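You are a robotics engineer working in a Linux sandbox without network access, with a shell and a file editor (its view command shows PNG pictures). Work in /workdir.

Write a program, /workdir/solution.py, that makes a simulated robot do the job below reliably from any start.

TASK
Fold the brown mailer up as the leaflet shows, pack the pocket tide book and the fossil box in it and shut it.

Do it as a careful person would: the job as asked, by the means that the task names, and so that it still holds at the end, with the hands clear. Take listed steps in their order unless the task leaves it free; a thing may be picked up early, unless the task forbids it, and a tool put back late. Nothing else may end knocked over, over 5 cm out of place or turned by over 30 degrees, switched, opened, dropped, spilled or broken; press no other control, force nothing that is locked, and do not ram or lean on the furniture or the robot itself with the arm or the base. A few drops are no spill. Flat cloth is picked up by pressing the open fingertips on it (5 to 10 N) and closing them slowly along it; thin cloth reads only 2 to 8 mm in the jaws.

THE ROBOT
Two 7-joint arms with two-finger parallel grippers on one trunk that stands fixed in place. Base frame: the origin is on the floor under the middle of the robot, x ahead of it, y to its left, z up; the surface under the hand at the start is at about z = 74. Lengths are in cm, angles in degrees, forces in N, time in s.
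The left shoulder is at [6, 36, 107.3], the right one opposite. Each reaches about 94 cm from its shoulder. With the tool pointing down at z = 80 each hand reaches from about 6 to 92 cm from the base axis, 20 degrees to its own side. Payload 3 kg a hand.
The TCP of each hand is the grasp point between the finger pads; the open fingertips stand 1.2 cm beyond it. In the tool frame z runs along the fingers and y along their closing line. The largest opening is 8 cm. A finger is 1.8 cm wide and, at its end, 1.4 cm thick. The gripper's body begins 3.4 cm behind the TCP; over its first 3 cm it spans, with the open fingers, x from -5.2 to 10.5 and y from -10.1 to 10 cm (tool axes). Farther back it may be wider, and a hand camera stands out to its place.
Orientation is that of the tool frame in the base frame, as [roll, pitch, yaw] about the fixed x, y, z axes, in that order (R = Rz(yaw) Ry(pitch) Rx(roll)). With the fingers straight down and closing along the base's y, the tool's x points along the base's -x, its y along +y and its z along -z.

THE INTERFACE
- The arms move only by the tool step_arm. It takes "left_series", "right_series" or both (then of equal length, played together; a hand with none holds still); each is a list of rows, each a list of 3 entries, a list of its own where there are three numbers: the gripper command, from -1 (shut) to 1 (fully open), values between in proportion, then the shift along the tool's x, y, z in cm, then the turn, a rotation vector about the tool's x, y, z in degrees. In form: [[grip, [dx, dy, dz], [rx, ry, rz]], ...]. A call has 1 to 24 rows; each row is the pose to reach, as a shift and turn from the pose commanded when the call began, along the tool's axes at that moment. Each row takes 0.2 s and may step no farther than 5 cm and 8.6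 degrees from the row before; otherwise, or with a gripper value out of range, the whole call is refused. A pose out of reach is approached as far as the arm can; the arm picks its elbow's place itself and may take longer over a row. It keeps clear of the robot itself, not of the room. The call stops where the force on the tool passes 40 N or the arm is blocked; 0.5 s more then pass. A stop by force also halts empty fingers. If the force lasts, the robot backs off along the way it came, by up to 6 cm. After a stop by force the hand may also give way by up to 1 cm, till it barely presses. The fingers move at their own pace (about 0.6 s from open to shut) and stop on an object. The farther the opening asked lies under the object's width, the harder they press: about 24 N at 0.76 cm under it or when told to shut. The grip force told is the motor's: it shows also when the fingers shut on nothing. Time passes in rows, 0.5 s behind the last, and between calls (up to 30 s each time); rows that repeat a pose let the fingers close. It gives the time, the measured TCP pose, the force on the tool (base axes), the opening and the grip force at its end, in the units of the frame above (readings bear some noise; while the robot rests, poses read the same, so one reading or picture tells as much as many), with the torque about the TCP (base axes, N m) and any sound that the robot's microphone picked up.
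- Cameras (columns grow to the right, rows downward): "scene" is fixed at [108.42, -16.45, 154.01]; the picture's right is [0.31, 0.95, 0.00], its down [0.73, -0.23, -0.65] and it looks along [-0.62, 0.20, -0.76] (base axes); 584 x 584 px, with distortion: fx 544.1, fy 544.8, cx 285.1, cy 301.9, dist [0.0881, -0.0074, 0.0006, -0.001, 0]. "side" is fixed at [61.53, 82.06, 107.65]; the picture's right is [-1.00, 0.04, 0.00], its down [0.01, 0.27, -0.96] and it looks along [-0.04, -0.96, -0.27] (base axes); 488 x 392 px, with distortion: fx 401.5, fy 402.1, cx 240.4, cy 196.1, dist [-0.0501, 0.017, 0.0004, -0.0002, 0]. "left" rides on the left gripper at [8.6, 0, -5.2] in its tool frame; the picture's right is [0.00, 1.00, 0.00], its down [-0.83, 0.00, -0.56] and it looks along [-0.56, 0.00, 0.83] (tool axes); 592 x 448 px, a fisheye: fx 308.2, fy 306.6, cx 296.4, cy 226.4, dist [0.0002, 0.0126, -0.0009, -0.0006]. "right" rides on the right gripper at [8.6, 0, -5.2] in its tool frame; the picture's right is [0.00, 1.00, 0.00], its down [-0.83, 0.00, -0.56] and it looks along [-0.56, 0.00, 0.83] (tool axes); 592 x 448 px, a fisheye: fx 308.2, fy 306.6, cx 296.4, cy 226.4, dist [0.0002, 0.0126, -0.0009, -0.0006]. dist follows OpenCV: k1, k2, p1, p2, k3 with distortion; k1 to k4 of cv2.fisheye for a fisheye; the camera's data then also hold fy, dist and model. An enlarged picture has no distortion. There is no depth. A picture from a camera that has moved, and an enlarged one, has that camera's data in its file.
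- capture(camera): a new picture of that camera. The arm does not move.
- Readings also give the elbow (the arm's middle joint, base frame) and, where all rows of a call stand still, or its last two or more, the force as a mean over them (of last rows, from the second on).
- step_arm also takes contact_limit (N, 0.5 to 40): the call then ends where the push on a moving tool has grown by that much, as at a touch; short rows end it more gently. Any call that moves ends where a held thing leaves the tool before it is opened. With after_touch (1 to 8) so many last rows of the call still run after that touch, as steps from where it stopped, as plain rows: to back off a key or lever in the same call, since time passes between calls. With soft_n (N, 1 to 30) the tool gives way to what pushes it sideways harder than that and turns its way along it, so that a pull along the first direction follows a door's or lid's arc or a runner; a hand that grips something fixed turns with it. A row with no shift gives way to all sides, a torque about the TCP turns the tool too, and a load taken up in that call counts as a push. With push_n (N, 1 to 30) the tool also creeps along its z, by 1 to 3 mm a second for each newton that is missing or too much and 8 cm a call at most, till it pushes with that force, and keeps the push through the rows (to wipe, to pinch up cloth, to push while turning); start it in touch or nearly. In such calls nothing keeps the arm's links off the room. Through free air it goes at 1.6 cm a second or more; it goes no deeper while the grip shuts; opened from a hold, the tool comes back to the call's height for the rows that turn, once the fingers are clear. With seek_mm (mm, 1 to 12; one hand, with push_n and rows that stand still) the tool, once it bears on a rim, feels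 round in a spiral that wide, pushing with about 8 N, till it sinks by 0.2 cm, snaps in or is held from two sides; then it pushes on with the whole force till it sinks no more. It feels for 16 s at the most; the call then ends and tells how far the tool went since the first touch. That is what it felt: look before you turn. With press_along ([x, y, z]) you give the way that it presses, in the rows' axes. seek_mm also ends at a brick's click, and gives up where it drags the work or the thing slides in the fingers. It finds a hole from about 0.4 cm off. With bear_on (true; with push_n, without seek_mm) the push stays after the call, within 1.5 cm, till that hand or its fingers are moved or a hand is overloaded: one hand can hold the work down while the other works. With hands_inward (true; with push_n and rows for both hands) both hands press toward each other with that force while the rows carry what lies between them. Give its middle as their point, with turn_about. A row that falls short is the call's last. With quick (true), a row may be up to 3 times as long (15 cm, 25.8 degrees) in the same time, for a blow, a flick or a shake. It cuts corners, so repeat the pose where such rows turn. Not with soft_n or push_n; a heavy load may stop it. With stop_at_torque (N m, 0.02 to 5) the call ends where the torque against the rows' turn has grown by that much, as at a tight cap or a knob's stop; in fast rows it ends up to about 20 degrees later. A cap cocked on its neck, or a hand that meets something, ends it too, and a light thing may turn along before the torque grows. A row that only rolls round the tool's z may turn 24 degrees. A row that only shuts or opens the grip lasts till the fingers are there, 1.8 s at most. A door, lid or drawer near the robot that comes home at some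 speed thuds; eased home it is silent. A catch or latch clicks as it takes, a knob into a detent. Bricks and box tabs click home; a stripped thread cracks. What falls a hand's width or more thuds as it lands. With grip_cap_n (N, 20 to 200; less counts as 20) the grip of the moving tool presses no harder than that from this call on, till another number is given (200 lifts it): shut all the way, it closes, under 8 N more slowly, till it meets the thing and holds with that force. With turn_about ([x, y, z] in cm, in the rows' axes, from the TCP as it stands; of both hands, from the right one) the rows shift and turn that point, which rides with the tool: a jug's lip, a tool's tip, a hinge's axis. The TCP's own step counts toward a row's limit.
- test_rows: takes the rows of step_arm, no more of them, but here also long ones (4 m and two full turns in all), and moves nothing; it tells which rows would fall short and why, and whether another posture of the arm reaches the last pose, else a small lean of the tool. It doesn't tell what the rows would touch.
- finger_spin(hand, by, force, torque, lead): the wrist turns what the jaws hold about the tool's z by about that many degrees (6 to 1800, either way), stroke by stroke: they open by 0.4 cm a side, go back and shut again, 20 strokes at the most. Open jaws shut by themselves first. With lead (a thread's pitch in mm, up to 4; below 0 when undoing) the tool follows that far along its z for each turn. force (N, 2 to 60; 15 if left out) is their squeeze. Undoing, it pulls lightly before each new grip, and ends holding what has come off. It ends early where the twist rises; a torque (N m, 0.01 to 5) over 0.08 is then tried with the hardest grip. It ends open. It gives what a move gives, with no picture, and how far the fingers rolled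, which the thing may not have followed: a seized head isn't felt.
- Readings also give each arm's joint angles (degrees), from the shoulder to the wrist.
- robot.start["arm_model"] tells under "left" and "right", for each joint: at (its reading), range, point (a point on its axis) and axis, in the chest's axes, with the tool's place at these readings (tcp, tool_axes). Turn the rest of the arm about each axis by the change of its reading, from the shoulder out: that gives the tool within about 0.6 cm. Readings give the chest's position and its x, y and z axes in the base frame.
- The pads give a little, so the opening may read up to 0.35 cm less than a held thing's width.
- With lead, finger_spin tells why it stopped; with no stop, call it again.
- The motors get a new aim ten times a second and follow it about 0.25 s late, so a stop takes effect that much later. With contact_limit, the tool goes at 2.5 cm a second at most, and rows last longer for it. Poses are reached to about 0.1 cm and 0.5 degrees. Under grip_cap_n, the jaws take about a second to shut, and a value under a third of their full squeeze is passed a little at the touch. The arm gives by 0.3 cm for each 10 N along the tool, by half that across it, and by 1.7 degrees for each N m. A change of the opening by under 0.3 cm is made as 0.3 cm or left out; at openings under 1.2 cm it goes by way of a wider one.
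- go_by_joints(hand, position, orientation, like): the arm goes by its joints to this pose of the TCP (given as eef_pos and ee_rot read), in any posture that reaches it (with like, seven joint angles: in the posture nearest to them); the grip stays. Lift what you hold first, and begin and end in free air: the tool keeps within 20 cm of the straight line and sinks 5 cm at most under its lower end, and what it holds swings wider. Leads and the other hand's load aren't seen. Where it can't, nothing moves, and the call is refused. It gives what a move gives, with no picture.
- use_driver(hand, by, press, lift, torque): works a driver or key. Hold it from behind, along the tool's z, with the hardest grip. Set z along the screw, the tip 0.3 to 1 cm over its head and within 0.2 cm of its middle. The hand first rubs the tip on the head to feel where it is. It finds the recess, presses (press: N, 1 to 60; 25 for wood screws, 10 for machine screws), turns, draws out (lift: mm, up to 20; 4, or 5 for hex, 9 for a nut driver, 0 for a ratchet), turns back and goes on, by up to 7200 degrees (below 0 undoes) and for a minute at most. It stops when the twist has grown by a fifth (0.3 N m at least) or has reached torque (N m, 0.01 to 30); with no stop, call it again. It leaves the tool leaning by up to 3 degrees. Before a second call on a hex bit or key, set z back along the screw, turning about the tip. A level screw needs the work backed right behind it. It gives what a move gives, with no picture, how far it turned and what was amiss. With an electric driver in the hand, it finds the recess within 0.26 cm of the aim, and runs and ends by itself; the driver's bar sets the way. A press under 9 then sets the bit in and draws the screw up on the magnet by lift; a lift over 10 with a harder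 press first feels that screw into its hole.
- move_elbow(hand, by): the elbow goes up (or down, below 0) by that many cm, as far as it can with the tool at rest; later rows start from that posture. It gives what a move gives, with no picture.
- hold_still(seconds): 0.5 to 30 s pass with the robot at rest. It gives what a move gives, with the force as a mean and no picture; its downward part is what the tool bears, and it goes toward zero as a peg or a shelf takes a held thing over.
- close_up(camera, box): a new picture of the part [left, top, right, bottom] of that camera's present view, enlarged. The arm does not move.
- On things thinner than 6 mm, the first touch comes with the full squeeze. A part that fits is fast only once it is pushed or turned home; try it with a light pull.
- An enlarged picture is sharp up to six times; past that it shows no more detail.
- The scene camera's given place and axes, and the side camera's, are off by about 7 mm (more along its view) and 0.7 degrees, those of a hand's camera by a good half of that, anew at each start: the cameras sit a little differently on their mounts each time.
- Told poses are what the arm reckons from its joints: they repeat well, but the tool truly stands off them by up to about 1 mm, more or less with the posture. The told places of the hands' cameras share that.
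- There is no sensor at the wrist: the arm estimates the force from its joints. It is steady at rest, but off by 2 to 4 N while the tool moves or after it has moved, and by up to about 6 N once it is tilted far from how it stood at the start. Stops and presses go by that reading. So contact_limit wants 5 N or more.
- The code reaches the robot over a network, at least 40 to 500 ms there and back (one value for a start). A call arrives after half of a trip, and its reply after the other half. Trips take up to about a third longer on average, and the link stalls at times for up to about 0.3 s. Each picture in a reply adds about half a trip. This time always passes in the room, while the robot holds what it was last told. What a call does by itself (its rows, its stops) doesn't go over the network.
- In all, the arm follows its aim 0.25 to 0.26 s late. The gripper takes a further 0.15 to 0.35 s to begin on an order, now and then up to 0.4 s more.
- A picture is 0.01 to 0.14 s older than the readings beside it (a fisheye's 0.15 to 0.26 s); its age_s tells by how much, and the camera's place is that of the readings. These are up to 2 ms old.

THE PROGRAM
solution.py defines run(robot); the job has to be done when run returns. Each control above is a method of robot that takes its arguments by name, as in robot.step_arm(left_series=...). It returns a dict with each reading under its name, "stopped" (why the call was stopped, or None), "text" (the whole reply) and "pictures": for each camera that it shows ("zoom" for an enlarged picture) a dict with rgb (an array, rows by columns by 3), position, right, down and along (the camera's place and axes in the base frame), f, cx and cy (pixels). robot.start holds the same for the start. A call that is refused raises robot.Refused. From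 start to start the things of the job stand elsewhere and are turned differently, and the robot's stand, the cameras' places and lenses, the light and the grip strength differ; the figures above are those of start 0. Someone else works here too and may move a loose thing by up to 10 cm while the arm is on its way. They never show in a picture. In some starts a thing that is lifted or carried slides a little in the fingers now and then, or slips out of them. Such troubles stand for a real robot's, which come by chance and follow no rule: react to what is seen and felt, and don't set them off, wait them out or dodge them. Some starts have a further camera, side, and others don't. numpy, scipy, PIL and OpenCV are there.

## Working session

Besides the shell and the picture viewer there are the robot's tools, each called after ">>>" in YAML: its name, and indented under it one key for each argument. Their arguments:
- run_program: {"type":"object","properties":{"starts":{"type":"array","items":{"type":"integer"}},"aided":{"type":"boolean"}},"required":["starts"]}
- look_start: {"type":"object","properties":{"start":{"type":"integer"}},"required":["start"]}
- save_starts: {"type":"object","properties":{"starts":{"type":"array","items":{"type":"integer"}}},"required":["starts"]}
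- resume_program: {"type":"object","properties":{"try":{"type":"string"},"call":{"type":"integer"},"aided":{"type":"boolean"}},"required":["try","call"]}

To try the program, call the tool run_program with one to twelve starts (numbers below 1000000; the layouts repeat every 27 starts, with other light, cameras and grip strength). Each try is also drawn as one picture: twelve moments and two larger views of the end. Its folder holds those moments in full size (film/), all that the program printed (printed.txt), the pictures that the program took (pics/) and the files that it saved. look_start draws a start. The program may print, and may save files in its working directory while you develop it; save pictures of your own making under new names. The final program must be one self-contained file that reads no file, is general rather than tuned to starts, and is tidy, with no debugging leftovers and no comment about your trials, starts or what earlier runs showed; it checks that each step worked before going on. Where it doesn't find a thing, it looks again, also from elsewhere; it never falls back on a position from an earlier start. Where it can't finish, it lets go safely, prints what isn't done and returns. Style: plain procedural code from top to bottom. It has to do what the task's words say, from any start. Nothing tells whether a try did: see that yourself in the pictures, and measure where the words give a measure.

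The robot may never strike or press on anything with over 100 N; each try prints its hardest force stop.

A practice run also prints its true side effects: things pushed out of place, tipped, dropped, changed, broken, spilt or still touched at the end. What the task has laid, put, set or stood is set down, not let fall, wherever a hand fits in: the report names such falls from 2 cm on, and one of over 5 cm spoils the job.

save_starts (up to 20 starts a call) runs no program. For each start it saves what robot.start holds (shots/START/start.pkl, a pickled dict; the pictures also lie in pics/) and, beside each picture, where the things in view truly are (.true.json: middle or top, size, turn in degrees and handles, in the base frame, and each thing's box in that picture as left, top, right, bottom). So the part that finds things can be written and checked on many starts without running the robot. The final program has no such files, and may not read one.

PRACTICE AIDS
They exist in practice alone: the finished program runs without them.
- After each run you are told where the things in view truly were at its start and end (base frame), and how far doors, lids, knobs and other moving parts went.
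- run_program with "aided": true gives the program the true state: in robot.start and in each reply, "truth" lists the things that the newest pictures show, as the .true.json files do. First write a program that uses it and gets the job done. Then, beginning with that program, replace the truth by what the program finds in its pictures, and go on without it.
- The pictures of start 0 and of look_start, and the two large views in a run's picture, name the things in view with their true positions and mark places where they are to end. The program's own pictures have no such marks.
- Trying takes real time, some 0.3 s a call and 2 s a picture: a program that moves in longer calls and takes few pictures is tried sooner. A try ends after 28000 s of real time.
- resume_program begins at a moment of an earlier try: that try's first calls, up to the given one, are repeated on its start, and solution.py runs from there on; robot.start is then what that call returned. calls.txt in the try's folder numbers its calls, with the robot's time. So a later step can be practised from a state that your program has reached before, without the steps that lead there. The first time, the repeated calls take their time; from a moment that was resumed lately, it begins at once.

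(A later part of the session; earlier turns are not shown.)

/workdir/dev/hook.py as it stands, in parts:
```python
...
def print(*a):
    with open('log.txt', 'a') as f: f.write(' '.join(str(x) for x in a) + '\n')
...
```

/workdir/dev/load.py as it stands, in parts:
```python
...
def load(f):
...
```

>>> run_program:
  starts: [1,2,3,4]
  aided: true

```text
start 1: the program ran to its end; ended at 797 s after 367 calls; force stops 3, the hardest at 44 N; side effects: none; picture: runs/066_start1/film.png
truly, at the start (base frame, cm): brown mailer middle [63.6, -12.7, 74.1], turned -26.0 degrees; pocket tide book middle [66.8, 25.9, 75.6], turned -135.0 degrees; brown mailer inside top [63.8, -12.3, 74.3], turned -26.0 degrees; fossil box middle [61.9, -37.5, 75.6], turned -15.0 degrees; loan board middle [61.9, -37.5, 74.4], turned -112.0 degrees; brown mailer left front ear middle [50.0, -15.4, 74.1], turned to -0.0 degrees (shut 90.0, open 0.0); brown mailer front wall middle [59.8, -20.4, 74.1], turned to 0.0 degrees (shut 90.0, open 0.0); brown mailer left lid wing middle [62.3, 7.0, 74.1], turned to 0.0 degrees (shut 90.0, open 0.0); brown mailer left back ear middle [57.5, -0.2, 74.1], turned to 0.0 degrees (shut 90.0, open 0.0); brown mailer right front ear middle [69.7, -25.1, 74.1], turned to -0.0 degrees (shut 90.0, open 0.0); brown mailer lid middle [71.1, 2.6, 74.1], turned to -0.0 degrees (shut 90.0, open 0.0); loan board middle [66.8, 25.9, 74.4], turned 141.0 degrees; brown mailer tuck flap middle [74.7, 9.8, 74.1], turned to -0.0 degrees (shut 90.0, open 0.0); brown mailer left inner wall middle [47.2, -4.6, 74.1], turned to 0.0 degrees (shut 90.0, open 0.0); brown mailer left wall top middle [50.1, -6.0, 74.1], turned to 0.0 degrees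 (shut 90.0, open 0.0); brown mailer left outer wall middle [53.0, -7.4, 74.1], turned to -0.0 degrees (shut 90.0, open 0.0)
truly, at the end (base frame, cm): brown mailer middle [49.2, 0.2, 74.1], turned -93.0 degrees; pocket tide book middle [66.8, 25.9, 75.6], turned -135.0 degrees; brown mailer inside top [49.5, 0.2, 74.3], turned -93.0 degrees; fossil box middle [61.9, -37.5, 75.6], turned -15.0 degrees; brown mailer right lid wing middle [54.3, -10.0, 85.6], turned to 0.1 degrees (shut 90.0, open 0.0); brown mailer left lid wing middle [55.5, 9.7, 85.6], turned to 0.0 degrees (shut 90.0, open 0.0); brown mailer tuck flap middle [55.0, -0.1, 93.6], turned to 0.8 degrees (shut 90.0, open 0.0); brown mailer left wall top middle [49.7, 8.7, 80.1], turned to 76.4 degrees (shut 90.0, open 0.0); brown mailer right front ear middle [45.5, -8.0, 77.0], turned to 91.0 degrees (shut 90.0, open 0.0); brown mailer left front ear middle [46.5, 8.9, 77.0], turned to 89.5 degrees (shut 90.0, open 0.0); brown mailer left outer wall middle [49.7, 9.1, 77.1], turned to 89.7 degrees (shut 90.0, open 0.0); brown mailer left inner wall middle [49.6, 8.4, 77.3], turned to 102.8 degrees (shut 90.0, open 0.0); brown mailer right inner wall middle [48.1, -18.0, 74.3], turned to 1.1 degrees (shut 90.0, open 0.0); brown mailer lid middle [54.9, -0.1, 85.5], turned to -0.4 degrees (shut 90.0, open 0.0); brown mailer right wall top middle [48.3, -14.8, 74.2], turned to 1.1 degrees (shut 90.0, open 0.0); brown mailer right back ear middle [51.8, -8.3, 77.0], turned to 93.7 degrees (shut 90.0, open 0.0)
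truly, parts that move: brown mailer left front ear turns from 90 (shut) to 0 (open) degrees: -0 at the start, -22.3 to 171.8 on the way, 89.5 at the end; brown mailer front wall turns from 90 (shut) to 0 (open) degrees: 0 at the start, 0 to 146.1 on the way, 89.7 at the end; brown mailer left lid wing turns from 90 (shut) to 0 (open) degrees: 0 at the start, 0 to 0 on the way, 0 at the end; brown mailer left back ear turns from 90 (shut) to 0 (open) degrees: 0 at the start, -53.4 to 161.9 on the way, 89.5 at the end; brown mailer right front ear turns from 90 (shut) to 0 (open) degrees: -0 at the start, -22.3 to 172 on the way, 91 at the end; brown mailer lid turns from 90 (shut) to 0 (open) degrees: -0 at the start, -2.8 to 8.8 on the way, -0.4 at the end; brown mailer tuck flap turns from 90 (shut) to 0 (open) degrees: -0 at the start, -0 to 1 on the way, 0.8 at the end; brown mailer left inner wall turns from 90 (shut) to 0 (open) degrees: 0 at the start, 0 to 111.7 on the way, 102.8 at the end

start 2: the program ran to its end; ended at 531 s after 245 calls; force stops 4, the hardest at 47 N; side effects: none; picture: runs/066_start2/film.png
truly, at the start (base frame, cm): brown mailer middle [53.9, 5.7, 74.1], turned -121.0 degrees; pocket tide book middle [60.0, 34.4, 75.6], turned -162.0 degrees; brown mailer inside top [54.2, 5.5, 74.3], turned -121.0 degrees; fossil box middle [58.8, -32.4, 75.6], turned -3.0 degrees; loan board middle [58.8, -32.4, 74.4], turned -100.0 degrees; brown mailer right back ear middle [55.6, -8.0, 74.1], turned to 0.0 degrees (shut 90.0, open 0.0); brown mailer right inner wall middle [44.6, -10.1, 74.1], turned to 0.0 degrees (shut 90.0, open 0.0); brown mailer right lid wing middle [63.6, -11.5, 74.1], turned to 0.0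 degrees (shut 90.0, open 0.0); brown mailer right wall top middle [46.2, -7.3, 74.1], turned to 0.0 degrees (shut 90.0, open 0.0); brown mailer right outer wall middle [47.9, -4.4, 74.1], turned to -0.0 degrees (shut 90.0, open 0.0); brown mailer left front ear middle [52.2, 19.5, 74.1], turned to -0.0 degrees (shut 90.0, open 0.0); loan board middle [60.0, 34.4, 74.4], turned 114.0 degrees; brown mailer left inner wall middle [63.2, 21.5, 74.1], turned to 0.0 degrees (shut 90.0, open 0.0); brown mailer left wall top middle [61.6, 18.7, 74.1], turned to 0.0 degrees (shut 90.0, open 0.0); brown mailer left outer wall middle [59.9, 15.9, 74.1], turned to -0.0 degrees (shut 90.0, open 0.0); brown mailer lid middle [68.6, -3.0, 74.1], turned to -0.0 degrees (shut 90.0, open 0.0)
truly, at the end (base frame, cm): brown mailer middle [49.0, 0.5, 74.2], turned -91.0 degrees; pocket tide book middle [60.0, 34.4, 75.6], turned -162.0 degrees; brown mailer inside top [49.4, 0.5, 74.3], turned -91.0 degrees; fossil box middle [58.8, -32.4, 75.6], turned -3.0 degrees; brown mailer left lid wing middle [57.3, 10.2, 85.4], turned to 0.0 degrees (shut 90.0, open 0.0); brown mailer right lid wing middle [56.8, -9.5, 85.4], turned to 0.1 degrees (shut 90.0, open 0.0); brown mailer left front ear middle [43.0, 11.6, 77.0], turned to -13.2 degrees (shut 90.0, open 0.0); brown mailer right front ear middle [42.5, -10.2, 77.0], turned to -13.2 degrees (shut 90.0, open 0.0); brown mailer tuck flap middle [58.7, 0.3, 93.2], turned to 0.8 degrees (shut 90.0, open 0.0); brown mailer left inner wall middle [49.5, 18.9, 74.3], turned to 0.5 degrees (shut 90.0, open 0.0); brown mailer right inner wall middle [48.6, -17.8, 74.1], turned to 0.1 degrees (shut 90.0, open 0.0); brown mailer left wall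 top middle [49.4, 15.6, 74.2], turned to 1.1 degrees (shut 90.0, open 0.0); brown mailer left back ear middle [53.0, 9.0, 77.4], turned to 89.8 degrees (shut 90.0, open 0.0); brown mailer right wall top middle [48.7, -14.5, 74.2], turned to -0.1 degrees (shut 90.0, open 0.0); brown mailer left outer wall middle [49.3, 12.3, 74.2], turned to 0.4 degrees (shut 90.0, open 0.0); brown mailer lid middle [57.0, 0.4, 85.3], turned to -0.0 degrees (shut 90.0, open 0.0)
truly, parts that move: brown mailer right back ear turns from 90 (shut) to 0 (open) degrees: 0 at the start, -46.2 to 0 on the way, -23.3 at the end; brown mailer right inner wall turns from 90 (shut) to 0 (open) degrees: 0 at the start, 0 to 0.8 on the way, 0.1 at the end; brown mailer right lid wing turns from 90 (shut) to 0 (open) degrees: 0 at the start, 0 to 0.1 on the way, 0.1 at the end; brown mailer right wall top turns from 90 (shut) to 0 (open) degrees: 0 at the start, -0.4 to 0.5 on the way, -0.1 at the end; brown mailer right outer wall turns from 90 (shut) to 0 (open) degrees: -0 at the start, -1.8 to 0.8 on the way, 0 at the end; brown mailer left front ear turns from 90 (shut) to 0 (open) degrees: -0 at the start, -27.8 to -0 on the way, -13.2 at the end; brown mailer left inner wall turns from 90 (shut) to 0 (open) degrees: 0 at the start, 0 to 0.5 on the way, 0.5 at the end; brown mailer left wall top turns from 90 (shut) to 0 (open) degrees: 0 at the start, -0.1 to 1.2 on the way, 1.1 at the end

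start 3: the program ran to its end; ended at 1140 s after 504 calls; force stops 1, the hardest at 43 N; side effects: loan fossil broken; picture: runs/066_start3/film.png
truly, at the start (base frame, cm): brown mailer middle [70.6, 2.2, 74.1], turned 84.0 degrees; pocket tide book middle [72.7, 40.7, 75.6], turned 125.0 degrees; brown mailer inside top [70.2, 2.2, 74.3], turned 84.0 degrees; fossil box middle [70.2, -26.4, 75.6], turned 13.0 degrees; brown mailer left back ear middle [61.0, -7.9, 74.1], turned to 0.0 degrees (shut 90.0, open 0.0); brown mailer right lid wing middle [54.6, 13.8, 74.1], turned to 0.0 degrees (shut 90.0, open 0.0); brown mailer left inner wall middle [68.7, -16.0, 74.1], turned to 0.0 degrees (shut 90.0, open 0.0); brown mailer left wall top middle [69.0, -12.8, 74.1], turned to 0.0 degrees (shut 90.0, open 0.0); brown mailer left lid wing middle [52.5, -5.9, 74.1], turned to 0.0 degrees (shut 90.0, open 0.0); brown mailer left outer wall middle [69.4, -9.6, 74.1], turned to -0.0 degrees (shut 90.0, open 0.0); brown mailer right back ear middle [63.3, 14.0, 74.1], turned to 0.0 degrees (shut 90.0, open 0.0); loan board middle [70.2, -26.4, 74.4], turned -84.0 degrees; brown mailer right inner wall middle [72.5, 20.4, 74.1], turned to 0.0 degrees (shut 90.0, open 0.0); brown mailer back wall middle [62.0, 3.1, 74.1], turned to -0.0 degrees (shut 90.0, open 0.0); brown mailer right wall top middle [72.2, 17.2, 74.1], turned to 0.0 degrees (shut 90.0, open 0.0); brown mailer lid middle [53.6, 3.9, 74.1], turned to -0.0 degrees (shut 90.0, open 0.0)
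truly, at the end (base frame, cm): brown mailer middle [51.8, 0.5, 74.1], turned -92.0 degrees; pocket tide book middle [52.0, 3.0, 75.1], turned 179.0 degrees; brown mailer inside top [52.2, 0.5, 74.3], turned -92.0 degrees; fossil box middle [69.8, -24.4, 75.6], turned 13.0 degrees; brown mailer right lid wing middle [57.4, -9.5, 85.6], turned to 0.1 degrees (shut 90.0, open 0.0); brown mailer left lid wing middle [57.9, 10.2, 85.6], turned to 0.0 degrees (shut 90.0, open 0.0); brown mailer tuck flap middle [57.7, 0.3, 93.6], turned to 0.8 degrees (shut 90.0, open 0.0); brown mailer right wall top middle [51.6, -8.0, 80.1], turned to 79.8 degrees (shut 90.0, open 0.0); brown mailer left wall top middle [52.1, 9.0, 80.1], turned to 81.5 degrees (shut 90.0, open 0.0); brown mailer right front ear middle [48.5, -7.9, 77.0], turned to 89.5 degrees (shut 90.0, open 0.0); brown mailer left front ear middle [48.9, 9.1, 77.0], turned to 89.5 degrees (shut 90.0, open 0.0); brown mailer right outer wall middle [51.6, -8.3, 77.1], turned to 89.6 degrees (shut 90.0, open 0.0); brown mailer left outer wall middle [52.1, 9.3, 77.1], turned to 89.6 degrees (shut 90.0, open 0.0); brown mailer right inner wall middle [51.6, -7.6, 77.3], turned to 99.4 degrees (shut 90.0, open 0.0); brown mailer left inner wall middle [52.1, 8.6, 77.3], turned to 97.7 degrees (shut 90.0, open 0.0); brown mailer lid middle [57.6, 0.3, 85.5], turned to -0.3 degrees (shut 90.0, open 0.0)
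truly, parts that move: brown mailer left back ear turns from 90 (shut) to 0 (open) degrees: 0 at the start, -40.9 to 164.6 on the way, 89.5 at the end; brown mailer right lid wing turns from 90 (shut) to 0 (open) degrees: 0 at the start, 0 to 0.1 on the way, 0.1 at the end; brown mailer left inner wall turns from 90 (shut) to 0 (open) degrees: 0 at the start, 0 to 110 on the way, 97.7 at the end; brown mailer left wall top turns from 90 (shut) to 0 (open) degrees: 0 at the start, -0.4 to 98.9 on the way, 81.5 at the end; brown mailer left lid wing turns from 90 (shut) to 0 (open) degrees: 0 at the start, 0 to 0 on the way, 0 at the end; brown mailer left outer wall turns from 90 (shut) to 0 (open) degrees: -0 at the start, -0 to 90.5 on the way, 89.6 at the end; brown mailer right back ear turns from 90 (shut) to 0 (open) degrees: 0 at the start, -40.9 to 171.7 on the way, 89.5 at the end; brown mailer right inner wall turns from 90 (shut) to 0 (open) degrees: 0 at the start, 0 to 108.5 on the way, 99.4 at the end

start 4: the program ran to its end; ended at 120 s after 66 calls; force stops 0; side effects: none; picture: runs/066_start4/film.png
truly, at the start (base frame, cm): brown mailer middle [48.2, 1.3, 74.1], turned -86.0 degrees; pocket tide book middle [58.4, 36.8, 75.6], turned 102.0 degrees; brown mailer inside top [48.6, 1.3, 74.3], turned -86.0 degrees; fossil box middle [54.7, -29.5, 75.6], turned -62.0 degrees; brown mailer right inner wall middle [49.6, -17.0, 74.1], turned to 0.0 degrees (shut 90.0, open 0.0); loan board middle [54.7, -29.5, 74.4], turned -159.0 degrees; brown mailer right wall top middle [49.4, -13.8, 74.1], turned to 0.0 degrees (shut 90.0, open 0.0); brown mailer right back ear middle [57.5, -9.0, 74.1], turned to 0.0 degrees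 (shut 90.0, open 0.0); brown mailer right outer wall middle [49.1, -10.5, 74.1], turned to -0.0 degrees (shut 90.0, open 0.0); brown mailer right lid wing middle [66.1, -7.2, 74.1], turned to 0.0 degrees (shut 90.0, open 0.0); brown mailer left inner wall middle [46.8, 19.5, 74.1], turned to 0.0 degrees (shut 90.0, open 0.0); brown mailer right front ear middle [40.6, -10.3, 74.1], turned to -0.0 degrees (shut 90.0, open 0.0); brown mailer left wall top middle [47.0, 16.3, 74.1], turned to 0.0 degrees (shut 90.0, open 0.0); brown mailer left back ear middle [55.8, 12.9, 74.1], turned to 0.0 degrees (shut 90.0, open 0.0); loan board middle [58.4, 36.8, 74.4], turned 18.0 degrees; brown mailer left outer wall middle [47.3, 13.0, 74.1], turned to -0.0 degrees (shut 90.0, open 0.0)
truly, at the end (base frame, cm): brown mailer middle [42.3, 0.1, 74.2], turned -93.0 degrees; pocket tide book middle [58.4, 36.8, 75.6], turned 102.0 degrees; brown mailer inside top [42.7, 0.1, 74.3], turned -93.0 degrees; fossil box middle [54.7, -29.5, 75.6], turned -62.0 degrees; brown mailer left front ear middle [35.3, 11.5, 76.2], turned to 0.0 degrees (shut 90.0, open 0.0); brown mailer right front ear middle [34.2, -10.5, 76.2], turned to 0.0 degrees (shut 90.0, open 0.0); brown mailer right inner wall middle [41.4, -18.2, 74.2], turned to 0.0 degrees (shut 90.0, open 0.0); brown mailer right wall top middle [41.6, -14.9, 74.2], turned to -0.0 degrees (shut 90.0, open 0.0); brown mailer left inner wall middle [43.2, 18.4, 74.2], turned to 0.0 degrees (shut 90.0, open 0.0); brown mailer left wall top middle [43.1, 15.2, 74.2], turned to -0.0 degrees (shut 90.0, open 0.0); brown mailer right outer wall middle [41.8, -11.7, 74.2], turned to -0.0 degrees (shut 90.0, open 0.0); brown mailer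 left outer wall middle [42.9, 11.9, 74.2], turned to 0.0 degrees (shut 90.0, open 0.0); brown mailer front wall middle [34.7, 0.5, 76.3], turned to 46.4 degrees (shut 90.0, open 0.0); brown mailer right back ear middle [50.3, -11.3, 74.2], turned to 0.0 degrees (shut 90.0, open 0.0); brown mailer left back ear middle [51.3, 10.7, 74.2], turned to 0.0 degrees (shut 90.0, open 0.0); loan board middle [54.7, -29.5, 74.4], turned -159.0 degrees
truly, parts that move: brown mailer right inner wall turns from 90 (shut) to 0 (open) degrees: 0 at the start, 0 to 0 on the way, 0 at the end; brown mailer right wall top turns from 90 (shut) to 0 (open) degrees: 0 at the start, 0 to 0 on the way, -0 at the end; brown mailer right back ear turns from 90 (shut) to 0 (open) degrees: 0 at the start, 0 to 0 on the way, 0 at the end; brown mailer right outer wall turns from 90 (shut) to 0 (open) degrees: -0 at the start, -0 to 0.4 on the way, -0 at the end; brown mailer right lid wing turns from 90 (shut) to 0 (open) degrees: 0 at the start, 0 to 0.1 on the way, 0.1 at the end; brown mailer left inner wall turns from 90 (shut) to 0 (open) degrees: 0 at the start, 0 to 0 on the way, 0 at the end; brown mailer right front ear turns from 90 (shut) to 0 (open) degrees: -0 at the start, -0 to -0 on the way, 0 at the end; brown mailer left wall top turns from 90 (shut) to 0 (open) degrees: 0 at the start, 0 to 0 on the way, -0 at the end
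```

```bash
cd /workdir && python3 sm.py 066 150
```

```text
== runs/066_start1
  [0 t29 cal] (63.6,-12.7,-26) e(-0.21,0.19,-0.1)  q0.96
> set the front wall upright c101 t=221
  [12 t265 l] (50.7,0.1,-93) e(-0.36,0.25,0.2) f=87(+1) LfE=-10(-5) RfE=-10(-5) q0.90
> set the back wall upright c118 t=266
  [13 t301 l] (50.6,0.1,-92) e(-0.28,0.08,-0.4) b=93(+0) RfE=-10(-5) RbE=-28(+5) q0.80
  [14 t302 ll] (50.6,0.1,-92) e(-0.23,0.20,-0.3) LfE=-10(-1) RfE=-10(-5) RbE=-28(+5) q0.79
> fold the left back ear in c136 t=310
  [15 t340 ll] (50.5,0.2,-92) e(-0.22,0.07,-0.2) b=76(-0) LbE=90(-2) RfE=-10(-5) RbE=-28(+5) q0.89
> fold the left front ear in c149 t=347
  [16 t384 ll] (50.5,0.2,-92) e(-0.25,0.09,-0.2) f=72(+2) LfE=94(+1) RfE=-10(-5) RbE=-28(+5) q0.89
> lock the left side c253 t=592
  !! c265 stopped in row 1 (left hand): the force on the tool passed its limit at 42 N (the readings are from after the stop); the commanded pose is n
lock the left side: stopped in row 1 (left hand): the force on the tool passed its limit at 42 N (the readings are from after the stop); the commanded
  [30 t636 lrlrlrlr] (50.2,0.2,-93) e(-0.15,0.02,-0.1) Lo=90(+3) Lt=70(+12) Li=109(-12) q0.81 BAD
AGAIN > lock the left side c286 t=655
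  [31 t659 l] (50.2,0.2,-93) e(-0.28,0.14,-0.5) Lt=70(+12) q0.84 BAD
  [32 t666 l] (49.6,0.3,-93) e(-0.28,0.16,-0.5) f=90(-1) Lt=70(+12) Li=108(-12) q0.88 BAD
  !! c306 stopped in row 2 (left hand): the force on the tool passed its limit at 42 N (the readings are from after the stop); the commanded pose is n
lock the left side: stopped in row 2 (left hand): the force on the tool passed its limit at 42 N (the readings are from after the stop); the commanded
  [33 t705 lrlrlrlr] (49.7,0.3,-93) e(-0.19,0.01,-0.0) Lo=90(-0) Lt=69(+13) Li=109(-12) q0.81 BAD
AGAIN > lock the left side c326 t=724
  [34 t728 l] (49.7,0.3,-93) e(-0.36,0.05,-0.4) Lt=69(+13) q0.81 BAD
  [35 t735 l] (49.1,0.3,-93) e(-0.38,0.12,-0.2) f=90(-0) Lt=70(+12) Li=109(-12) q0.83 BAD
  !! c346 stopped in row 2 (left hand): the force on the tool passed its limit at 44 N (the readings are from after the stop); the commanded pose is n
lock the left side: stopped in row 2 (left hand): the force on the tool passed its limit at 44 N (the readings are from after the stop); the commanded
  [36 t777 lrlrlrlr] (49.2,0.2,-93) e(-0.23,0.06,-0.2) Lo=90(-1) Lt=76(+6) Li=103(-6) q0.80
NOT DONE could not lock the left side
  worst [0.4, 0.31, 0.6] lowest q 0.79 slides 3
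== runs/066_start2
  [0 t28 cal] (53.9,5.7,-121) e(-0.00,-0.08,0.3)  q0.94
> slide the blank back c45 t=90
  !! c48 stopped in row 11 (left hand): the force on the tool passed its limit at 40 N (the readings are from after the stop); the commanded pose is n
slide the blank back: stopped in row 11 (left hand): the force on the tool passed its limit at 40 N (the readings are from after the stop); the comman
> fold the left front ear in c149 t=340
  !! c152 stopped in row 11 (left hand): the force on the tool passed its limit at 47 N (the readings are from after the stop); the commanded pose is 
fold the left front ear in: stopped in row 11 (left hand): the force on the tool passed its limit at 47 N (the readings are from after the stop); the 
AGAIN > fold the left front ear in c177 t=397
  !! c186 stopped in row 11 (left hand): the force on the tool passed its limit at 47 N (the readings are from after the stop); the commanded pose is 
fold the left front ear in: stopped in row 11 (left hand): the force on the tool passed its limit at 47 N (the readings are from after the stop); the 
AGAIN > fold the left front ear in c211 t=465
  !! c220 stopped in row 10 (left hand): the force on the tool passed its limit at 40 N (the readings are from after the stop); the commanded pose is 
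fold the left front ear in: stopped in row 10 (left hand): the force on the tool passed its limit at 40 N (the readings are from after the stop); the 
NOT DONE could not fold the left front ear in
  worst [0.17, 0.22, 0.8] lowest q 0.83 slides 2
== runs/066_start3
  [0 t32 cal] (70.6,2.2,84) e(-0.18,0.12,0.2)  q0.98
> set the front wall upright c137 t=320
  [15 t367 l] (52.0,0.2,-91) e(-0.11,0.12,0.2) f=87(-1) LfE=-10(-5) RfE=-10(-5) q0.93
> set the back wall upright c154 t=369
  [16 t406 l] (51.9,0.2,-90) e(-0.03,-0.05,-0.1) b=90(+1) RfE=-10(-5) q0.79
  [17 t408 ll] (51.9,0.2,-90) e(-0.08,0.08,-0.3) RfE=-10(-5) q0.80
> fold the left back ear in c172 t=416
  [18 t446 ll] (51.9,0.2,-90) e(-0.18,0.02,-0.4) b=72(-1) LbE=90(-1) RfE=-10(-5) q0.87
> fold the left front ear in c185 t=455
  [19 t494 ll] (51.9,0.2,-90) e(-0.19,0.04,-0.4) f=80(+2) LfE=93(-2) RfE=-10(-5) q0.86
> lock the left side c289 t=717
  !! c302 heard: click, click stopped in row 2 (left hand): the force on the tool passed its limit at 43 N (the readings are from after the stop); the
lock the left side: stopped in row 2 (left hand): the force on the tool passed its limit at 43 N (the readings are from after the stop); the commanded
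> lock the right side c342 t=836
  !! c348 stopped in row 3 (right hand): the held thing left the tool; the commanded pose is now the measured one
> pack the fossil box c386 t=926
  !! c394 heard: crack
pack the fossil box: the fossil box is not in the fingers
AGAIN > pack the fossil box c412 t=971
  aim fossil box [ 70.  -25.8  13.    0.8] err [-0.22  0.43] -0.0
pack the fossil box: the fossil box is not in the fingers
AGAIN > pack the fossil box c435 t=1012
  aim fossil box [ 69.9 -25.3  13.2   0.8] err [-0.17  0.41] 0.2
pack the fossil box: the fossil box is not in the fingers
AGAIN > pack the fossil box c458 t=1057
  aim fossil box [ 69.8 -24.8  14.    0.8] err [-0.17  0.46] 1.0
pack the fossil box: the fossil box is not in the fingers
AGAIN > pack the fossil box c481 t=1098
  aim fossil box [ 69.6 -24.4  14.    0.8] err [-0.16  0.41] 0.0
pack the fossil box: the fossil box is not in the fingers
NOT DONE could not pack the fossil box
  worst [0.19, 0.28, 0.7] lowest q 0.66 slides 6
== runs/066_start4
  [0 t26 cal] (48.2,1.3,-86) e(0.14,0.10,0.3)  q0.99
> slide the blank back c55 t=93
  !! c58 left hand out of reach, approached as far as the arm can: row 10 (row 10: joint 3 at its end (1 is at the shoulder); short by 0.4 cm and 0.0 
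slide the blank back: a pose is out of reach
  !! c59 left hand out of reach, approached as far as the arm can: row 4 (row 4: joint 3 at its end (1 is at the shoulder); short by 0.6 cm and 0.0 de
  !! c60 left hand out of reach, approached as far as the arm can: row 1 (row 1: joint 3 at its end (1 is at the shoulder); short by 3.0 cm and 0.0 de
  !! c61 left hand out of reach, approached as far as the arm can: row 1 (row 1: joint 3 at its end (1 is at the shoulder); short by 1.1 cm and 4.0 de
NOT DONE a pose is out of reach
  worst [0.15, 0.18, 0.3] lowest q 0.99 slides 3
```

```bash
cd /workdir && ls runs/066_start3 | head -8; sed -n 386,398p runs/066_start3/calls.txt | cut -c1-220; cat dev/j2.py; python3 dev/j2.py 066_start3 387 397 r; grep -n "aim" runs/066_start3/log.txt; python3 - <<'E'
import json,glob
for s in (0,3,7,1):
    for f in sorted(glob.glob(f'/workdir/shots/{s}/pics/*scene.true.json')):
        for t in json.load(open(f)) if isinstance(json.load(open(f)),list) else json.load(open(f))['things']:
            if 'mailer' not in t['name']: print(s,{k:v for k,v in t.items() if k not in('box',)})
E
```

```text
calls.txt
film
film.png
joints.txt
log.txt
pics
printed.txt
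solution.py
386 927.1 s capture
387 930.6 s step_arm
388 932.0 s hold_still
389 932.5 s capture
390 934.1 s step_arm
391 935.5 s hold_still
392 936.0 s capture
393 938.8 s step_arm
394 941.3 s step_arm
395 944.0 s step_arm
396 947.3 s step_arm
397 951.4 s step_arm
398 952.8 s hold_still
import sys; sys.path.insert(0,'dev')
from load import *
run,a,b,h=sys.argv[1],int(sys.argv[2]),int(sys.argv[3]),sys.argv[4]
st=[]
with open(f'runs/{run}/state.pkl','rb') as g:
    try:
        while 1: st.append(pickle.load(g))
    except EOFError: pass
W=[x for x in st if x['calls']<=a][-1]['G']['work']; S.work.update(W)
for l in open(f'runs/{run}/joints.txt'):
    r=eval(l)
    if a<=r[0]<=b:
        o=''
        for k in h:
            i=1 if k=='l' else 5; p=S.to_work((np.array(r[i]),np.eye(3),0))[0]
            o+=f' | {k} {p.round(2)} {np.round(r[i+2]).astype(int)} F{(np.array(r[i+3])@S.turn(S.Z,W["yaw"])).round().astype(int)}'
        print(r[0],o.replace('  ',' '))
387  | r [24.55 17.91 15.26] [-32 40 48 105 -36 52 33] F[-2 0 1]
390  | r [26.17 18.98 15.25] [-34 42 49 103 -38 54 18] F[-2 0 0]
393  | r [26.22 19.01 2.63] [-27 54 39 100 -47 44 23] F[-2 1 0]
394  | r [26.25 19.02 2.64] [-27 54 39 100 -47 44 23] F[-2 0 0]
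395  | r [26.25 18.98 9.62] [-31 47 45 102 -43 49 21] F[-2 0 -1]
396  | r [19.29 -6.96 27.21] [-94 47 114 149 -38 52 -39] F[0 0 1]
397  | r [ 20.01 -10.96 32.25] [-115  36 144 148 -23  64  46] F[ 0 2 -3]
83:  aim tide book [ 72.6  40.9 -55.4   0.8] err [-0.08  0.2 ] -0.4
89:  aim fossil box [ 70.1 -26.2  13.    0.8] err [-0.1   0.18] -0.0
94:  aim fossil box [ 70.  -25.8  13.    0.8] err [-0.22  0.43] -0.0
98:  aim fossil box [ 69.9 -25.3  13.2   0.8] err [-0.17  0.41] 0.2
102:  aim fossil box [ 69.8 -24.8  14.    0.8] err [-0.17  0.46] 1.0
106:  aim fossil box [ 69.6 -24.4  14.    0.8] err [-0.16  0.41] 0.0
0 {'name': 'pocket tide book', 'centre': [64.6, 28.4, 75.6], 'size': [7.6, 5.2, 1.7], 'yaw': 113.0, 'tilt': 0, 'foot_top_z': [74.8, 76.5]}
0 {'name': 'fossil box', 'centre': [55.1, -28.9, 75.6], 'size': [6.6, 4.8, 1.7], 'yaw': -147.0, 'tilt': 0, 'foot_top_z': [74.8, 76.5]}
0 {'name': 'loan board', 'centre': [64.6, 28.4, 74.4], 'size': [11.0, 12.0, 0.8], 'yaw': 29.0, 'tilt': 0, 'foot_top_z': [74.0, 74.8]}
3 {'name': 'pocket tide book', 'centre': [72.7, 40.7, 75.6], 'size': [7.6, 5.2, 1.7], 'yaw': 125.0, 'tilt': 0, 'foot_top_z': [74.8, 76.5]}
3 {'name': 'fossil box', 'centre': [70.2, -26.4, 75.6], 'size': [6.6, 4.8, 1.7], 'yaw': 13.0, 'tilt': 0, 'foot_top_z': [74.8, 76.5]}
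3 {'name': 'loan board', 'centre': [70.2, -26.4, 74.4], 'size': [11.0, 12.0, 0.8], 'yaw': -84.0, 'tilt': 0, 'foot_top_z': [74.0, 74.8]}
7 {'name': 'pocket tide book', 'centre': [69.9, 43.0, 75.6], 'size': [7.6, 5.2, 1.7], 'yaw': -30.0, 'tilt': 0, 'foot_top_z': [74.8, 76.5]}
7 {'name': 'fossil box', 'centre': [61.7, -22.6, 75.6], 'size': [6.6, 4.8, 1.7], 'yaw': -144.0, 'tilt': 0, 'foot_top_z': [74.8, 76.5]}
7 {'name': 'loan board', 'centre': [61.7, -22.6, 74.4], 'size': [11.0, 12.0, 0.8], 'yaw': 119.0, 'tilt': 0, 'foot_top_z': [74.0, 74.8]}
7 {'name': 'loan board', 'centre': [69.9, 43.0, 74.4], 'size': [11.0, 12.0, 0.8], 'yaw': -114.0, 'tilt': 0, 'foot_top_z': [74.0, 74.8]}
1 {'name': 'pocket tide book', 'centre': [66.8, 25.9, 75.6], 'size': [7.6, 5.2, 1.7], 'yaw': -135.0, 'tilt': 0, 'foot_top_z': [74.8, 76.5]}
1 {'name': 'fossil box', 'centre': [61.9, -37.5, 75.6], 'size': [6.6, 4.8, 1.7], 'yaw': -15.0, 'tilt': 0, 'foot_top_z': [74.8, 76.5]}
1 {'name': 'loan board', 'centre': [61.9, -37.5, 74.4], 'size': [11.0, 12.0, 0.8], 'yaw': -112.0, 'tilt': 0, 'foot_top_z': [74.0, 74.8]}
1 {'name': 'loan board', 'centre': [66.8, 25.9, 74.4], 'size': [11.0, 12.0, 0.8], 'yaw': 141.0, 'tilt': 0, 'foot_top_z': [74.0, 74.8]}
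```

```bash
cd /workdir && ls runs/066_start3/pics | sed -n '1,3p;$p'; ls runs/066_start3/pics | grep -E '^(38[6-9]|39[0-9]|41[0-9])' | tr '\n' ' '; ls runs/066_start3/film; ls runs/066_start3/*goods*; cat mont.py | head -20
```

```text
000_left.json
000_left.png
000_right.json
560_right.png
393_right.json 393_right.png 416_left.json 416_left.png 417_right.json 417_right.png 00_0s.png
01_37s.png
02_79s.png
03_123s.png
04_177s.png
05_252s.png
06_358s.png
07_504s.png
08_708s.png
09_830s.png
10_976s.png
11_1140s.png
runs/066_start3/v038_goods.pkl
runs/066_start3/v042_goods.pkl
runs/066_start3/v044_goods.pkl
runs/066_start3/v046_goods.pkl
runs/066_start3/v048_goods.pkl
runs/066_start3/v050_goods.pkl
import sys,glob,os
from PIL import Image, ImageDraw
d=sorted(glob.glob('/workdir/runs/*'),key=lambda p:int(os.path.basename(p).split('_')[0]))
a=sys.argv[1:]
run=d[-1]
if a and a[0].startswith('r='):
    k=a.pop(0)[2:]; run=[p for p in d if os.path.basename(p).startswith(k)][-1]
sz=400
if a and a[0].startswith('s='): sz=int(a.pop(0)[2:])
fs=sorted(glob.glob(run+'/p[0-9]*.png'))
if a: fs=[f for f in fs if int(os.path.basename(f)[1:].split('_')[0]) in [int(x) for x in a]]
n=len(fs); c=min(n,max(1,1600//sz)); 
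if n==4 and c==3: c=2
r=(n+c-1)//c
W=Image.new('RGB',(c*sz,r*sz))
for i,f in enumerate(fs):
    im=Image.open(f); k=sz/max(im.size); im=im.resize((int(im.width*k),int(im.height*k)),Image.LANCZOS)
    ImageDraw.Draw(im).text((3,3),os.path.basename(f)[:-4],fill=(255,255,0)); W.paste(im,((i%c)*sz,(i//c)*sz))
W.save('/workdir/tmp/m.png')
```

```bash
cd /workdir && python3 - <<'E'
import pickle,cv2,numpy as np
ims=[]
for n in ('042','044','050'):
    d=pickle.load(open(f'runs/066_start3/v{n}_goods.pkl','rb'))
    im=cv2.imdecode(d['pics'][-1][1]['rgb'],1)[...,::-1]
    ims.append(cv2.resize(im[130:330,196:396],(500,500),interpolation=cv2.INTER_CUBIC))
    print(n,d['truth']['fossil box'], [k for k in d['truth'] if 'mailer' not in k])
cv2.imwrite('tmp/a.png',np.hstack(ims))
E
```

```text
042 {'name': 'fossil box', 'centre': [70.2, -26.4, 75.6], 'size': [6.6, 4.8, 1.7], 'yaw': 13.0, 'tilt': 0, 'foot_top_z': [74.8, 76.5], 'clock': 935.5} ['pocket tide book', 'fossil box', 'loan board', 'duster']
044 {'name': 'fossil box', 'centre': [70.2, -26.2, 75.6], 'size': [6.6, 4.8, 1.7], 'yaw': 13.0, 'tilt': 0, 'foot_top_z': [74.8, 76.5], 'clock': 977.2} ['pocket tide book', 'fossil box', 'loan board', 'duster']
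050 {'name': 'fossil box', 'centre': [69.8, -24.8, 75.6], 'size': [6.6, 4.8, 1.7], 'yaw': 14.0, 'tilt': 0, 'foot_top_z': [74.8, 76.5], 'clock': 1103.8} ['pocket tide book', 'fossil box', 'loan board', 'duster']
```

View /workdir/tmp/a.png

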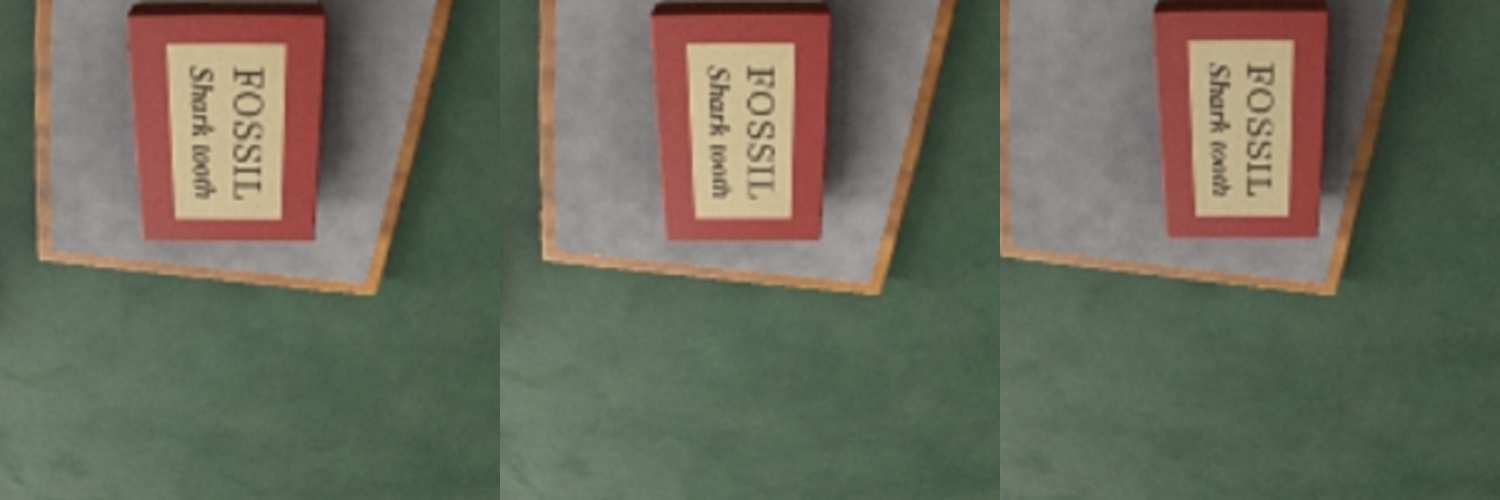

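```bash
cd /workdir && echo S2; python3 dev/j2.py 066_start2 45 50 lr; python3 dev/j2.py 066_start2 150 155 lr; grep -n "c152\|c48 " runs/066_start2/log.txt | cut -c1-300; sed -n 2,12p runs/066_start2/log.txt | cut -c1-170; echo S4; python3 dev/j2.py 066_start4 55 62 lr;  grep "mount\|gbj" runs/066_start4/log.txt | cut -c1-200; echo S1; python3 dev/j2.py 066_start1 258 266 lr; echo S3; python3 dev/j2.py 066_start3 298 303 lr;  echo S0; python3 dev/j2.py 065_start0 278 281 lr
```

```text
S2
46  | l [-19.39 -2.18 10.37] [-56 22 68 151 -63 24 66] F[ 0 1 -1] | r [19.28 3.75 10.29] [-26 15 43 147 -44 19 58] F[-1 1 1]
47  | l [-19.33 -2.19  1.64] [-37 37 46 143 -90 25 86] F[-1 1 7] | r [19.33 3.77 1.59] [-12 30 24 139 -72 15 81] F[0 1 7]
48  | l [-18.61 -0.82  1.65] [-35 38 46 141 -87 26 89] F[-1 1 1] | r [19.55 7.98 1.58] [-15 34 27 134 -65 17 68] F[-1 2 2]
49  | l [-18.51 -1.87  8.52] [-47 25 60 149 -68 25 76] F[1 1 0] | r [19.56 7.97 1.59] [-15 34 27 134 -65 17 68] F[-1 1 1]
50  | l [-19.32 -7.02 27.18] [-93 67 113 154 -52 67 -35] F[ 0 3 -1] | r [19.56 7.97 1.6 ] [-15 34 27 134 -65 17 68] F[-1 1 2]
151  | l [-14.4  -7.07 17.49] [ -3 -10 35 158 12 21 40] F[2 2 2] | r [16.21 0.04 1.57] [-53 62 55 136 -78 23 -25] F[ 1 2 22]
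152  | l [-9.99 -6.47 6.93] [ 6 17 22 148 -42 12 116] F[1 3 2] | r [16.23 0.04 1.61] [-53 62 55 136 -79 24 -25] F[-1 2 2]
153  | l [-10.2  -7.42 13.91] [ 0  2 34 153 -11 19 93] F[-1 3 0] | r [16.24 0.07 1.61] [-53 62 55 136 -79 24 -25] F[0 2 4]
154  | l [-19.21 -7.09 27.34] [ 32 -24 -13 154 12 46 -80] F[0 1 1] | r [16.25 0.06 1.6 ] [-53 62 55 136 -79 24 -25] F[1 1 5]
11:  !! c48 stopped in row 11 (left hand): the force on the tool passed its limit at 40 N (the readings are from after the stop); the commanded pose is now the measured one
36:  !! c152 stopped in row 11 (left hand): the force on the tool passed its limit at 47 N (the readings are from after the stop); the commanded pose is now the measured one
  gbj c16 r dt4.3 [  7. -37. 140.] [ 17. -60. 127.] [-84.  55. 105. 142. -47.  59. -36.] [-0.02 -0.01  0.06]
  [0 t28 cal] (53.9,5.7,-121) e(-0.00,-0.08,0.3)  q0.94
  mount [ 0.06  0.    0.98  0.49  0.53 -0.11 -0.51  0.2  -0.35 -0.   -0.15  0.79] goal [ 45.   0. -90.] [ 50.   0. -90.] {'tide book': array([60., 34.]), 'fossil box': ar
> slide the blank over the desk's edge c20 t=33
  [1 t58 lr] (45.9,1.0,-94) e(-0.17,-0.15,0.4)  q0.98
> raise the front wall c32 t=60
  [2 t63 l] (45.9,1.0,-94) e(-0.07,-0.03,0.2)  q0.99
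  [3 t88 lr] (46.0,1.1,-94) e(-0.07,-0.18,-0.2) f=47(+0) q0.99
> slide the blank back c45 t=90
  !! c48 stopped in row 11 (left hand): the force on the tool passed its limit at 40 N (the readings are from after the stop); the commanded pose is now the measured one
slide the blank back: stopped in row 11 (left hand): the force on the tool passed its limit at 40 N (the readings are from after the stop); the commanded pose is now the 
S4
56  | l [-19.19 -2.28 10.36] [-80  2 102 165 -34 10 54] F[-1 -1 1] | r [19.28 3.57 10.29] [-56 22 70 152 -63 25 71] F[-1 1 1]
57  | l [-19.19 -2.25  1.65] [-136 -22 165 162  -9 -10  39] F[-2 -2 6] | r [19.24 3.59 1.59] [-36 37 46 144 -90 26 90] F[2 1 7]
58  | l [-20.09  2.03  1.65] [-147 -24 164 153 -45  -6  63] F[ 1 -1 7] | r [18.31 8.29 1.58] [-34 40 46 137 -83 29 82] F[ 3 -4 6]
59  | l [-20.31  1.85  2.2 ] [-146 -22 164 156 -34  -5  54] F[-1 -1 2] | r [18.3  8.34 1.58] [-34 40 46 137 -83 29 83] F[ 3 -4 8]
60  | l [-20.48  1.81  3.11] [-144 -20 164 157 -26  -5  47] F[0 0 0] | r [18.3  8.34 1.58] [-34 40 46 137 -83 29 83] F[ 2 -3 7]
61  | l [-20.51  1.38  4.13] [-145 -17 164 159 -28  -4  45] F[ 0 0 -1] | r [18.3  8.34 1.58] [-34 40 46 137 -83 29 83] F[ 2 -3 6]
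62  | l [-20.64  0.28 11.06] [-131  0 152 164 -21  9  37] F[0 0 0] | r [18.3  8.34 1.58] [-34 40 46 137 -83 28 83] F[ 2 -2 5]
  gbj c15 l dt4.5 [  7.  36. 140.] [ 16.  60. 127.] [-84.  55. 106. 142. -47.  59. -36.] [-0.07  0.01  0.05]
  gbj c16 r dt4.2 [  7. -37. 140.] [ 16. -60. 127.] [-84.  55. 106. 142. -47.  59. -36.] [0.02 0.   0.06]
  mount [-0.06 -0.43  0.47 -0.   -0.02  0.19  0.47 -0.02  1.    0.11 -0.23  0.19] goal [ 40.   0. -90.] [ 50.   2. -90.] {'tide book': array([58., 36.]), 'fossil box': array([ 54., -28.])}
  gbj c66 r dt1.0 [  5. -67. 117.] [ 10. -66. 120.] [-97.  74. 119. 164. -52.  68. -23.] [-0.02  0.04  0.03]
S1
258  | l [-7.66 -0.41 3.02] [ -2 34 30 129 -40 26 57] F[1 1 0] | r [ 5.95 -5.22 5.28] [-38 56 53 136 -87 10 -2] F[-1 2 16]
259  | l [-7.78 -0.39 3.11] [ -2 34 30 129 -40 26 57] F[ 4 1 -1] | r [ 5.93 -5.23 5.28] [-38 56 53 136 -87 10 -2] F[-1 2 16]
260  | l [-7.98 -0.38 3.29] [ -3 34 30 130 -39 25 56] F[ 3 -2 1] | r [ 5.86 -5.25 5.29] [-38 56 53 136 -87 10 -2] F[-5 2 14]
261  | l [-8.31 -0.34 3.43] [ -3 33 30 130 -39 26 56] F[3 0 2] | r [ 5.87 -5.25 5.29] [-38 56 53 136 -88 10 -1] F[-4 2 14]
262  | l [-8.47 -0.36 3.45] [ -3 33 30 130 -39 26 56] F[ 2 1 -4] | r [ 5.91 -5.25 5.29] [-38 56 53 136 -88 10 -2] F[-2 3 12]
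263  | l [-8.45 -0.34 3.4 ] [ -3 33 30 130 -39 26 56] F[-4 -9 31] | r [ 5.9 -5.25 5.29] [-38 56 53 136 -87 10 -2] F[-2 4 12]
264  | l [-8.44 -0.34 3.39] [ -2 33 30 130 -39 26 56] F[ -4 -10 35] | r [ 5.9 -5.25 5.29] [-38 56 53 136 -88 10 -2] F[-3 4 12]
265  | l [-8.46 -0.24 3.4 ] [ -2 33 30 130 -39 26 56] F[1 0 3] | r [ 5.9 -5.18 5.29] [-38 56 53 136 -88 10 -1] F[-3 1 1]
266  | l [-8.46 -0.3 10.33] [ -9 23 39 133 -28 32 48] F[ 0 1 -2] | r [ 5.91 -5.21 5.28] [-38 56 53 136 -87 10 -1] F[-2 1 0]
S3
298  | l [-8.53 -0.39 3.44] [ -1 34 28 127 -37 27 54] F[-4 1 -1] | r [ 6.01 -5.51 5.2 ] [-39 58 54 135 -80 12 -10] F[ 1 0 17]
299  | l [-8.52 -0.34 3.34] [ -1 34 28 127 -37 27 54] F[-7 -8 30] | r [ 6.  -5.51 5.19] [-39 58 54 135 -80 13 -10] F[ 0 1 16]
300  | l [-8.51 -0.33 3.33] [ -1 34 28 127 -37 27 54] F[ -8 -10 34] | r [ 6.  -5.52 5.19] [-39 58 54 135 -80 13 -10] F[ 0 1 15]
301  | l [-8.51 -0.33 3.29] [ -1 34 28 127 -37 26 54] F[ -8 -11 36] | r [ 6.01 -5.52 5.19] [-39 58 54 135 -80 13 -10] F[ 0 1 15]
302  | l [-8.46 -0.25 3.19] [ -1 34 28 127 -37 26 54] F[-2 0 4] | r [ 6.05 -5.43 5.22] [-39 58 55 135 -80 13 -11] F[-2 0 3]
303  | l [-8.44 -0.32 10.2 ] [ -6 24 35 130 -27 32 48] F[-3 1 1] | r [ 6.01 -5.47 5.21] [-39 58 55 135 -80 13 -11] F[ 0 -1 5]
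S0
278  | l [-8.29 -0.49 3.27] [ -9 35 33 129 -42 27 53] F[ 2 -1 0] | r [ 5.88 -5.66 5.15] [-30 52 49 134 -89  5  8] F[ 1 0 13]
279  | l [-8.5 -0.45 3.39] [ -8 35 33 129 -43 27 53] F[-2 0 -3] | r [ 5.92 -5.64 5.15] [-30 52 48 134 -89  5  8] F[ 2 1 12]
280  | l [-8.48 -0.41 3.18] [ -8 35 32 129 -43 27 54] F[-7 -9 26] | r [ 5.92 -5.65 5.14] [-30 52 48 134 -89  5  8] F[ 1 2 11]
281  | l [-8.48 -0.48 3.19] [ -8 35 32 129 -43 27 53] F[-1 -1 0] | r [ 5.93 -5.66 5.14] [-30 52 49 134 -89  5  8] F[ 2 1 13]
```

```bash
cd /workdir && ls runs/066_start2/film | tr '\n' ' '; python3 - <<'E'
import pickle,numpy as np
for s in range(14):
    d=pickle.load(open(f'/workdir/shots/{s}/start.pkl','rb'))
    print(s,np.round(d['chest position'],1),np.round(d['left_eef_pos'],1),np.round(d['left_joint angles']),list(d['pictures']))
E
python3 - <<'E'
import cv2,numpy as np,glob
fs=sorted(glob.glob('/workdir/runs/066_start2/film/*.png'))
ims=[cv2.imread(fs[i]) for i in (0,3,8)]
print([fs[i] for i in (0,3,8)],ims[0].shape)
cv2.imwrite('/workdir/tmp/a.png',np.hstack([cv2.resize(i,(500,500)) for i in ims]))
E
```

```text
00_0s.png 01_28s.png 02_58s.png 03_83s.png 04_107s.png 05_137s.png 06_163s.png 07_209s.png 08_268s.png 09_346s.png 10_434s.png 11_531s.png 0 [ -0.    0.  107.3] [56.6 20.8 98.9] [ 12.   2.   5. 128.  -0.  49.  17.] ['scene', 'right', 'left', 'side']
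1 [  0.   -0.  107.3] [ 56.4  11.4 106.7] [ 21.   2.   5. 116.  -0.  62.  26.] ['scene', 'right', 'left', 'side']
2 [ -0.    0.  107.3] [ 52.6  26.6 104.7] [  6. -11.   5. 135.   1.  56.  11.] ['scene', 'right', 'left', 'side']
3 [  0.   -0.  107.3] [ 53.6  26.2 102.9] [  6.  -8.   5. 134.   1.  54.  11.] ['scene', 'right', 'left', 'side']
4 [  0.    0.  107.3] [ 53.7  24.6 103.2] [  7.  -7.   6. 133.   1.  54.  13.] ['scene', 'right', 'left', 'side']
5 [ -0.   -0.  107.3] [50.5 37.2 98.9] [ -2. -11.   0. 144.   0.  47.  -2.] ['scene', 'right', 'left', 'side']
6 [  0.    0.  107.3] [ 50.7  12.5 105.8] [ 22.  -6.   5. 128.   1.  58.  27.] ['scene', 'right', 'left', 'side']
7 [ -0.   -0.  107.3] [ 49.3  38.2 104.6] [ -4. -18.   1. 142.   0.  56.  -3.] ['scene', 'right', 'left', 'side']
8 [  0.    0.  107.3] [ 44.9  40.6 106.8] [ -7. -27.  -0. 147.   0.  61.  -7.] ['scene', 'right', 'left', 'side']
9 [ -0.   -0.  107.3] [48.1 29.  99. ] [  5. -14.   5. 147.   2.  47.   8.] ['scene', 'right', 'left', 'side']
10 [  0.    0.  107.3] [47.8 19.6 99.3] [ 14. -11.   7. 143.   2.  48.  20.] ['scene', 'right', 'left', 'side']
11 [  0.   -0.  107.3] [ 56.   40.4 106.1] [ -3.  -7.  -2. 128.  -0.  59.  -5.] ['scene', 'right', 'left', 'side']
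12 [  0.   -0.  107.3] [50.6 33.8 99.9] [  2. -12.   1. 143.   0.  48.   3.] ['scene', 'right', 'left', 'side']
13 [ -0.    0.  107.3] [54.3 28.6 98.2] [  5.  -3.   4. 137.   0.  46.   9.] ['scene', 'right', 'left', 'side']
['/workdir/runs/066_start2/film/00_0s.png', '/workdir/runs/066_start2/film/03_83s.png', '/workdir/runs/066_start2/film/08_268s.png'] (400, 640, 3)
```

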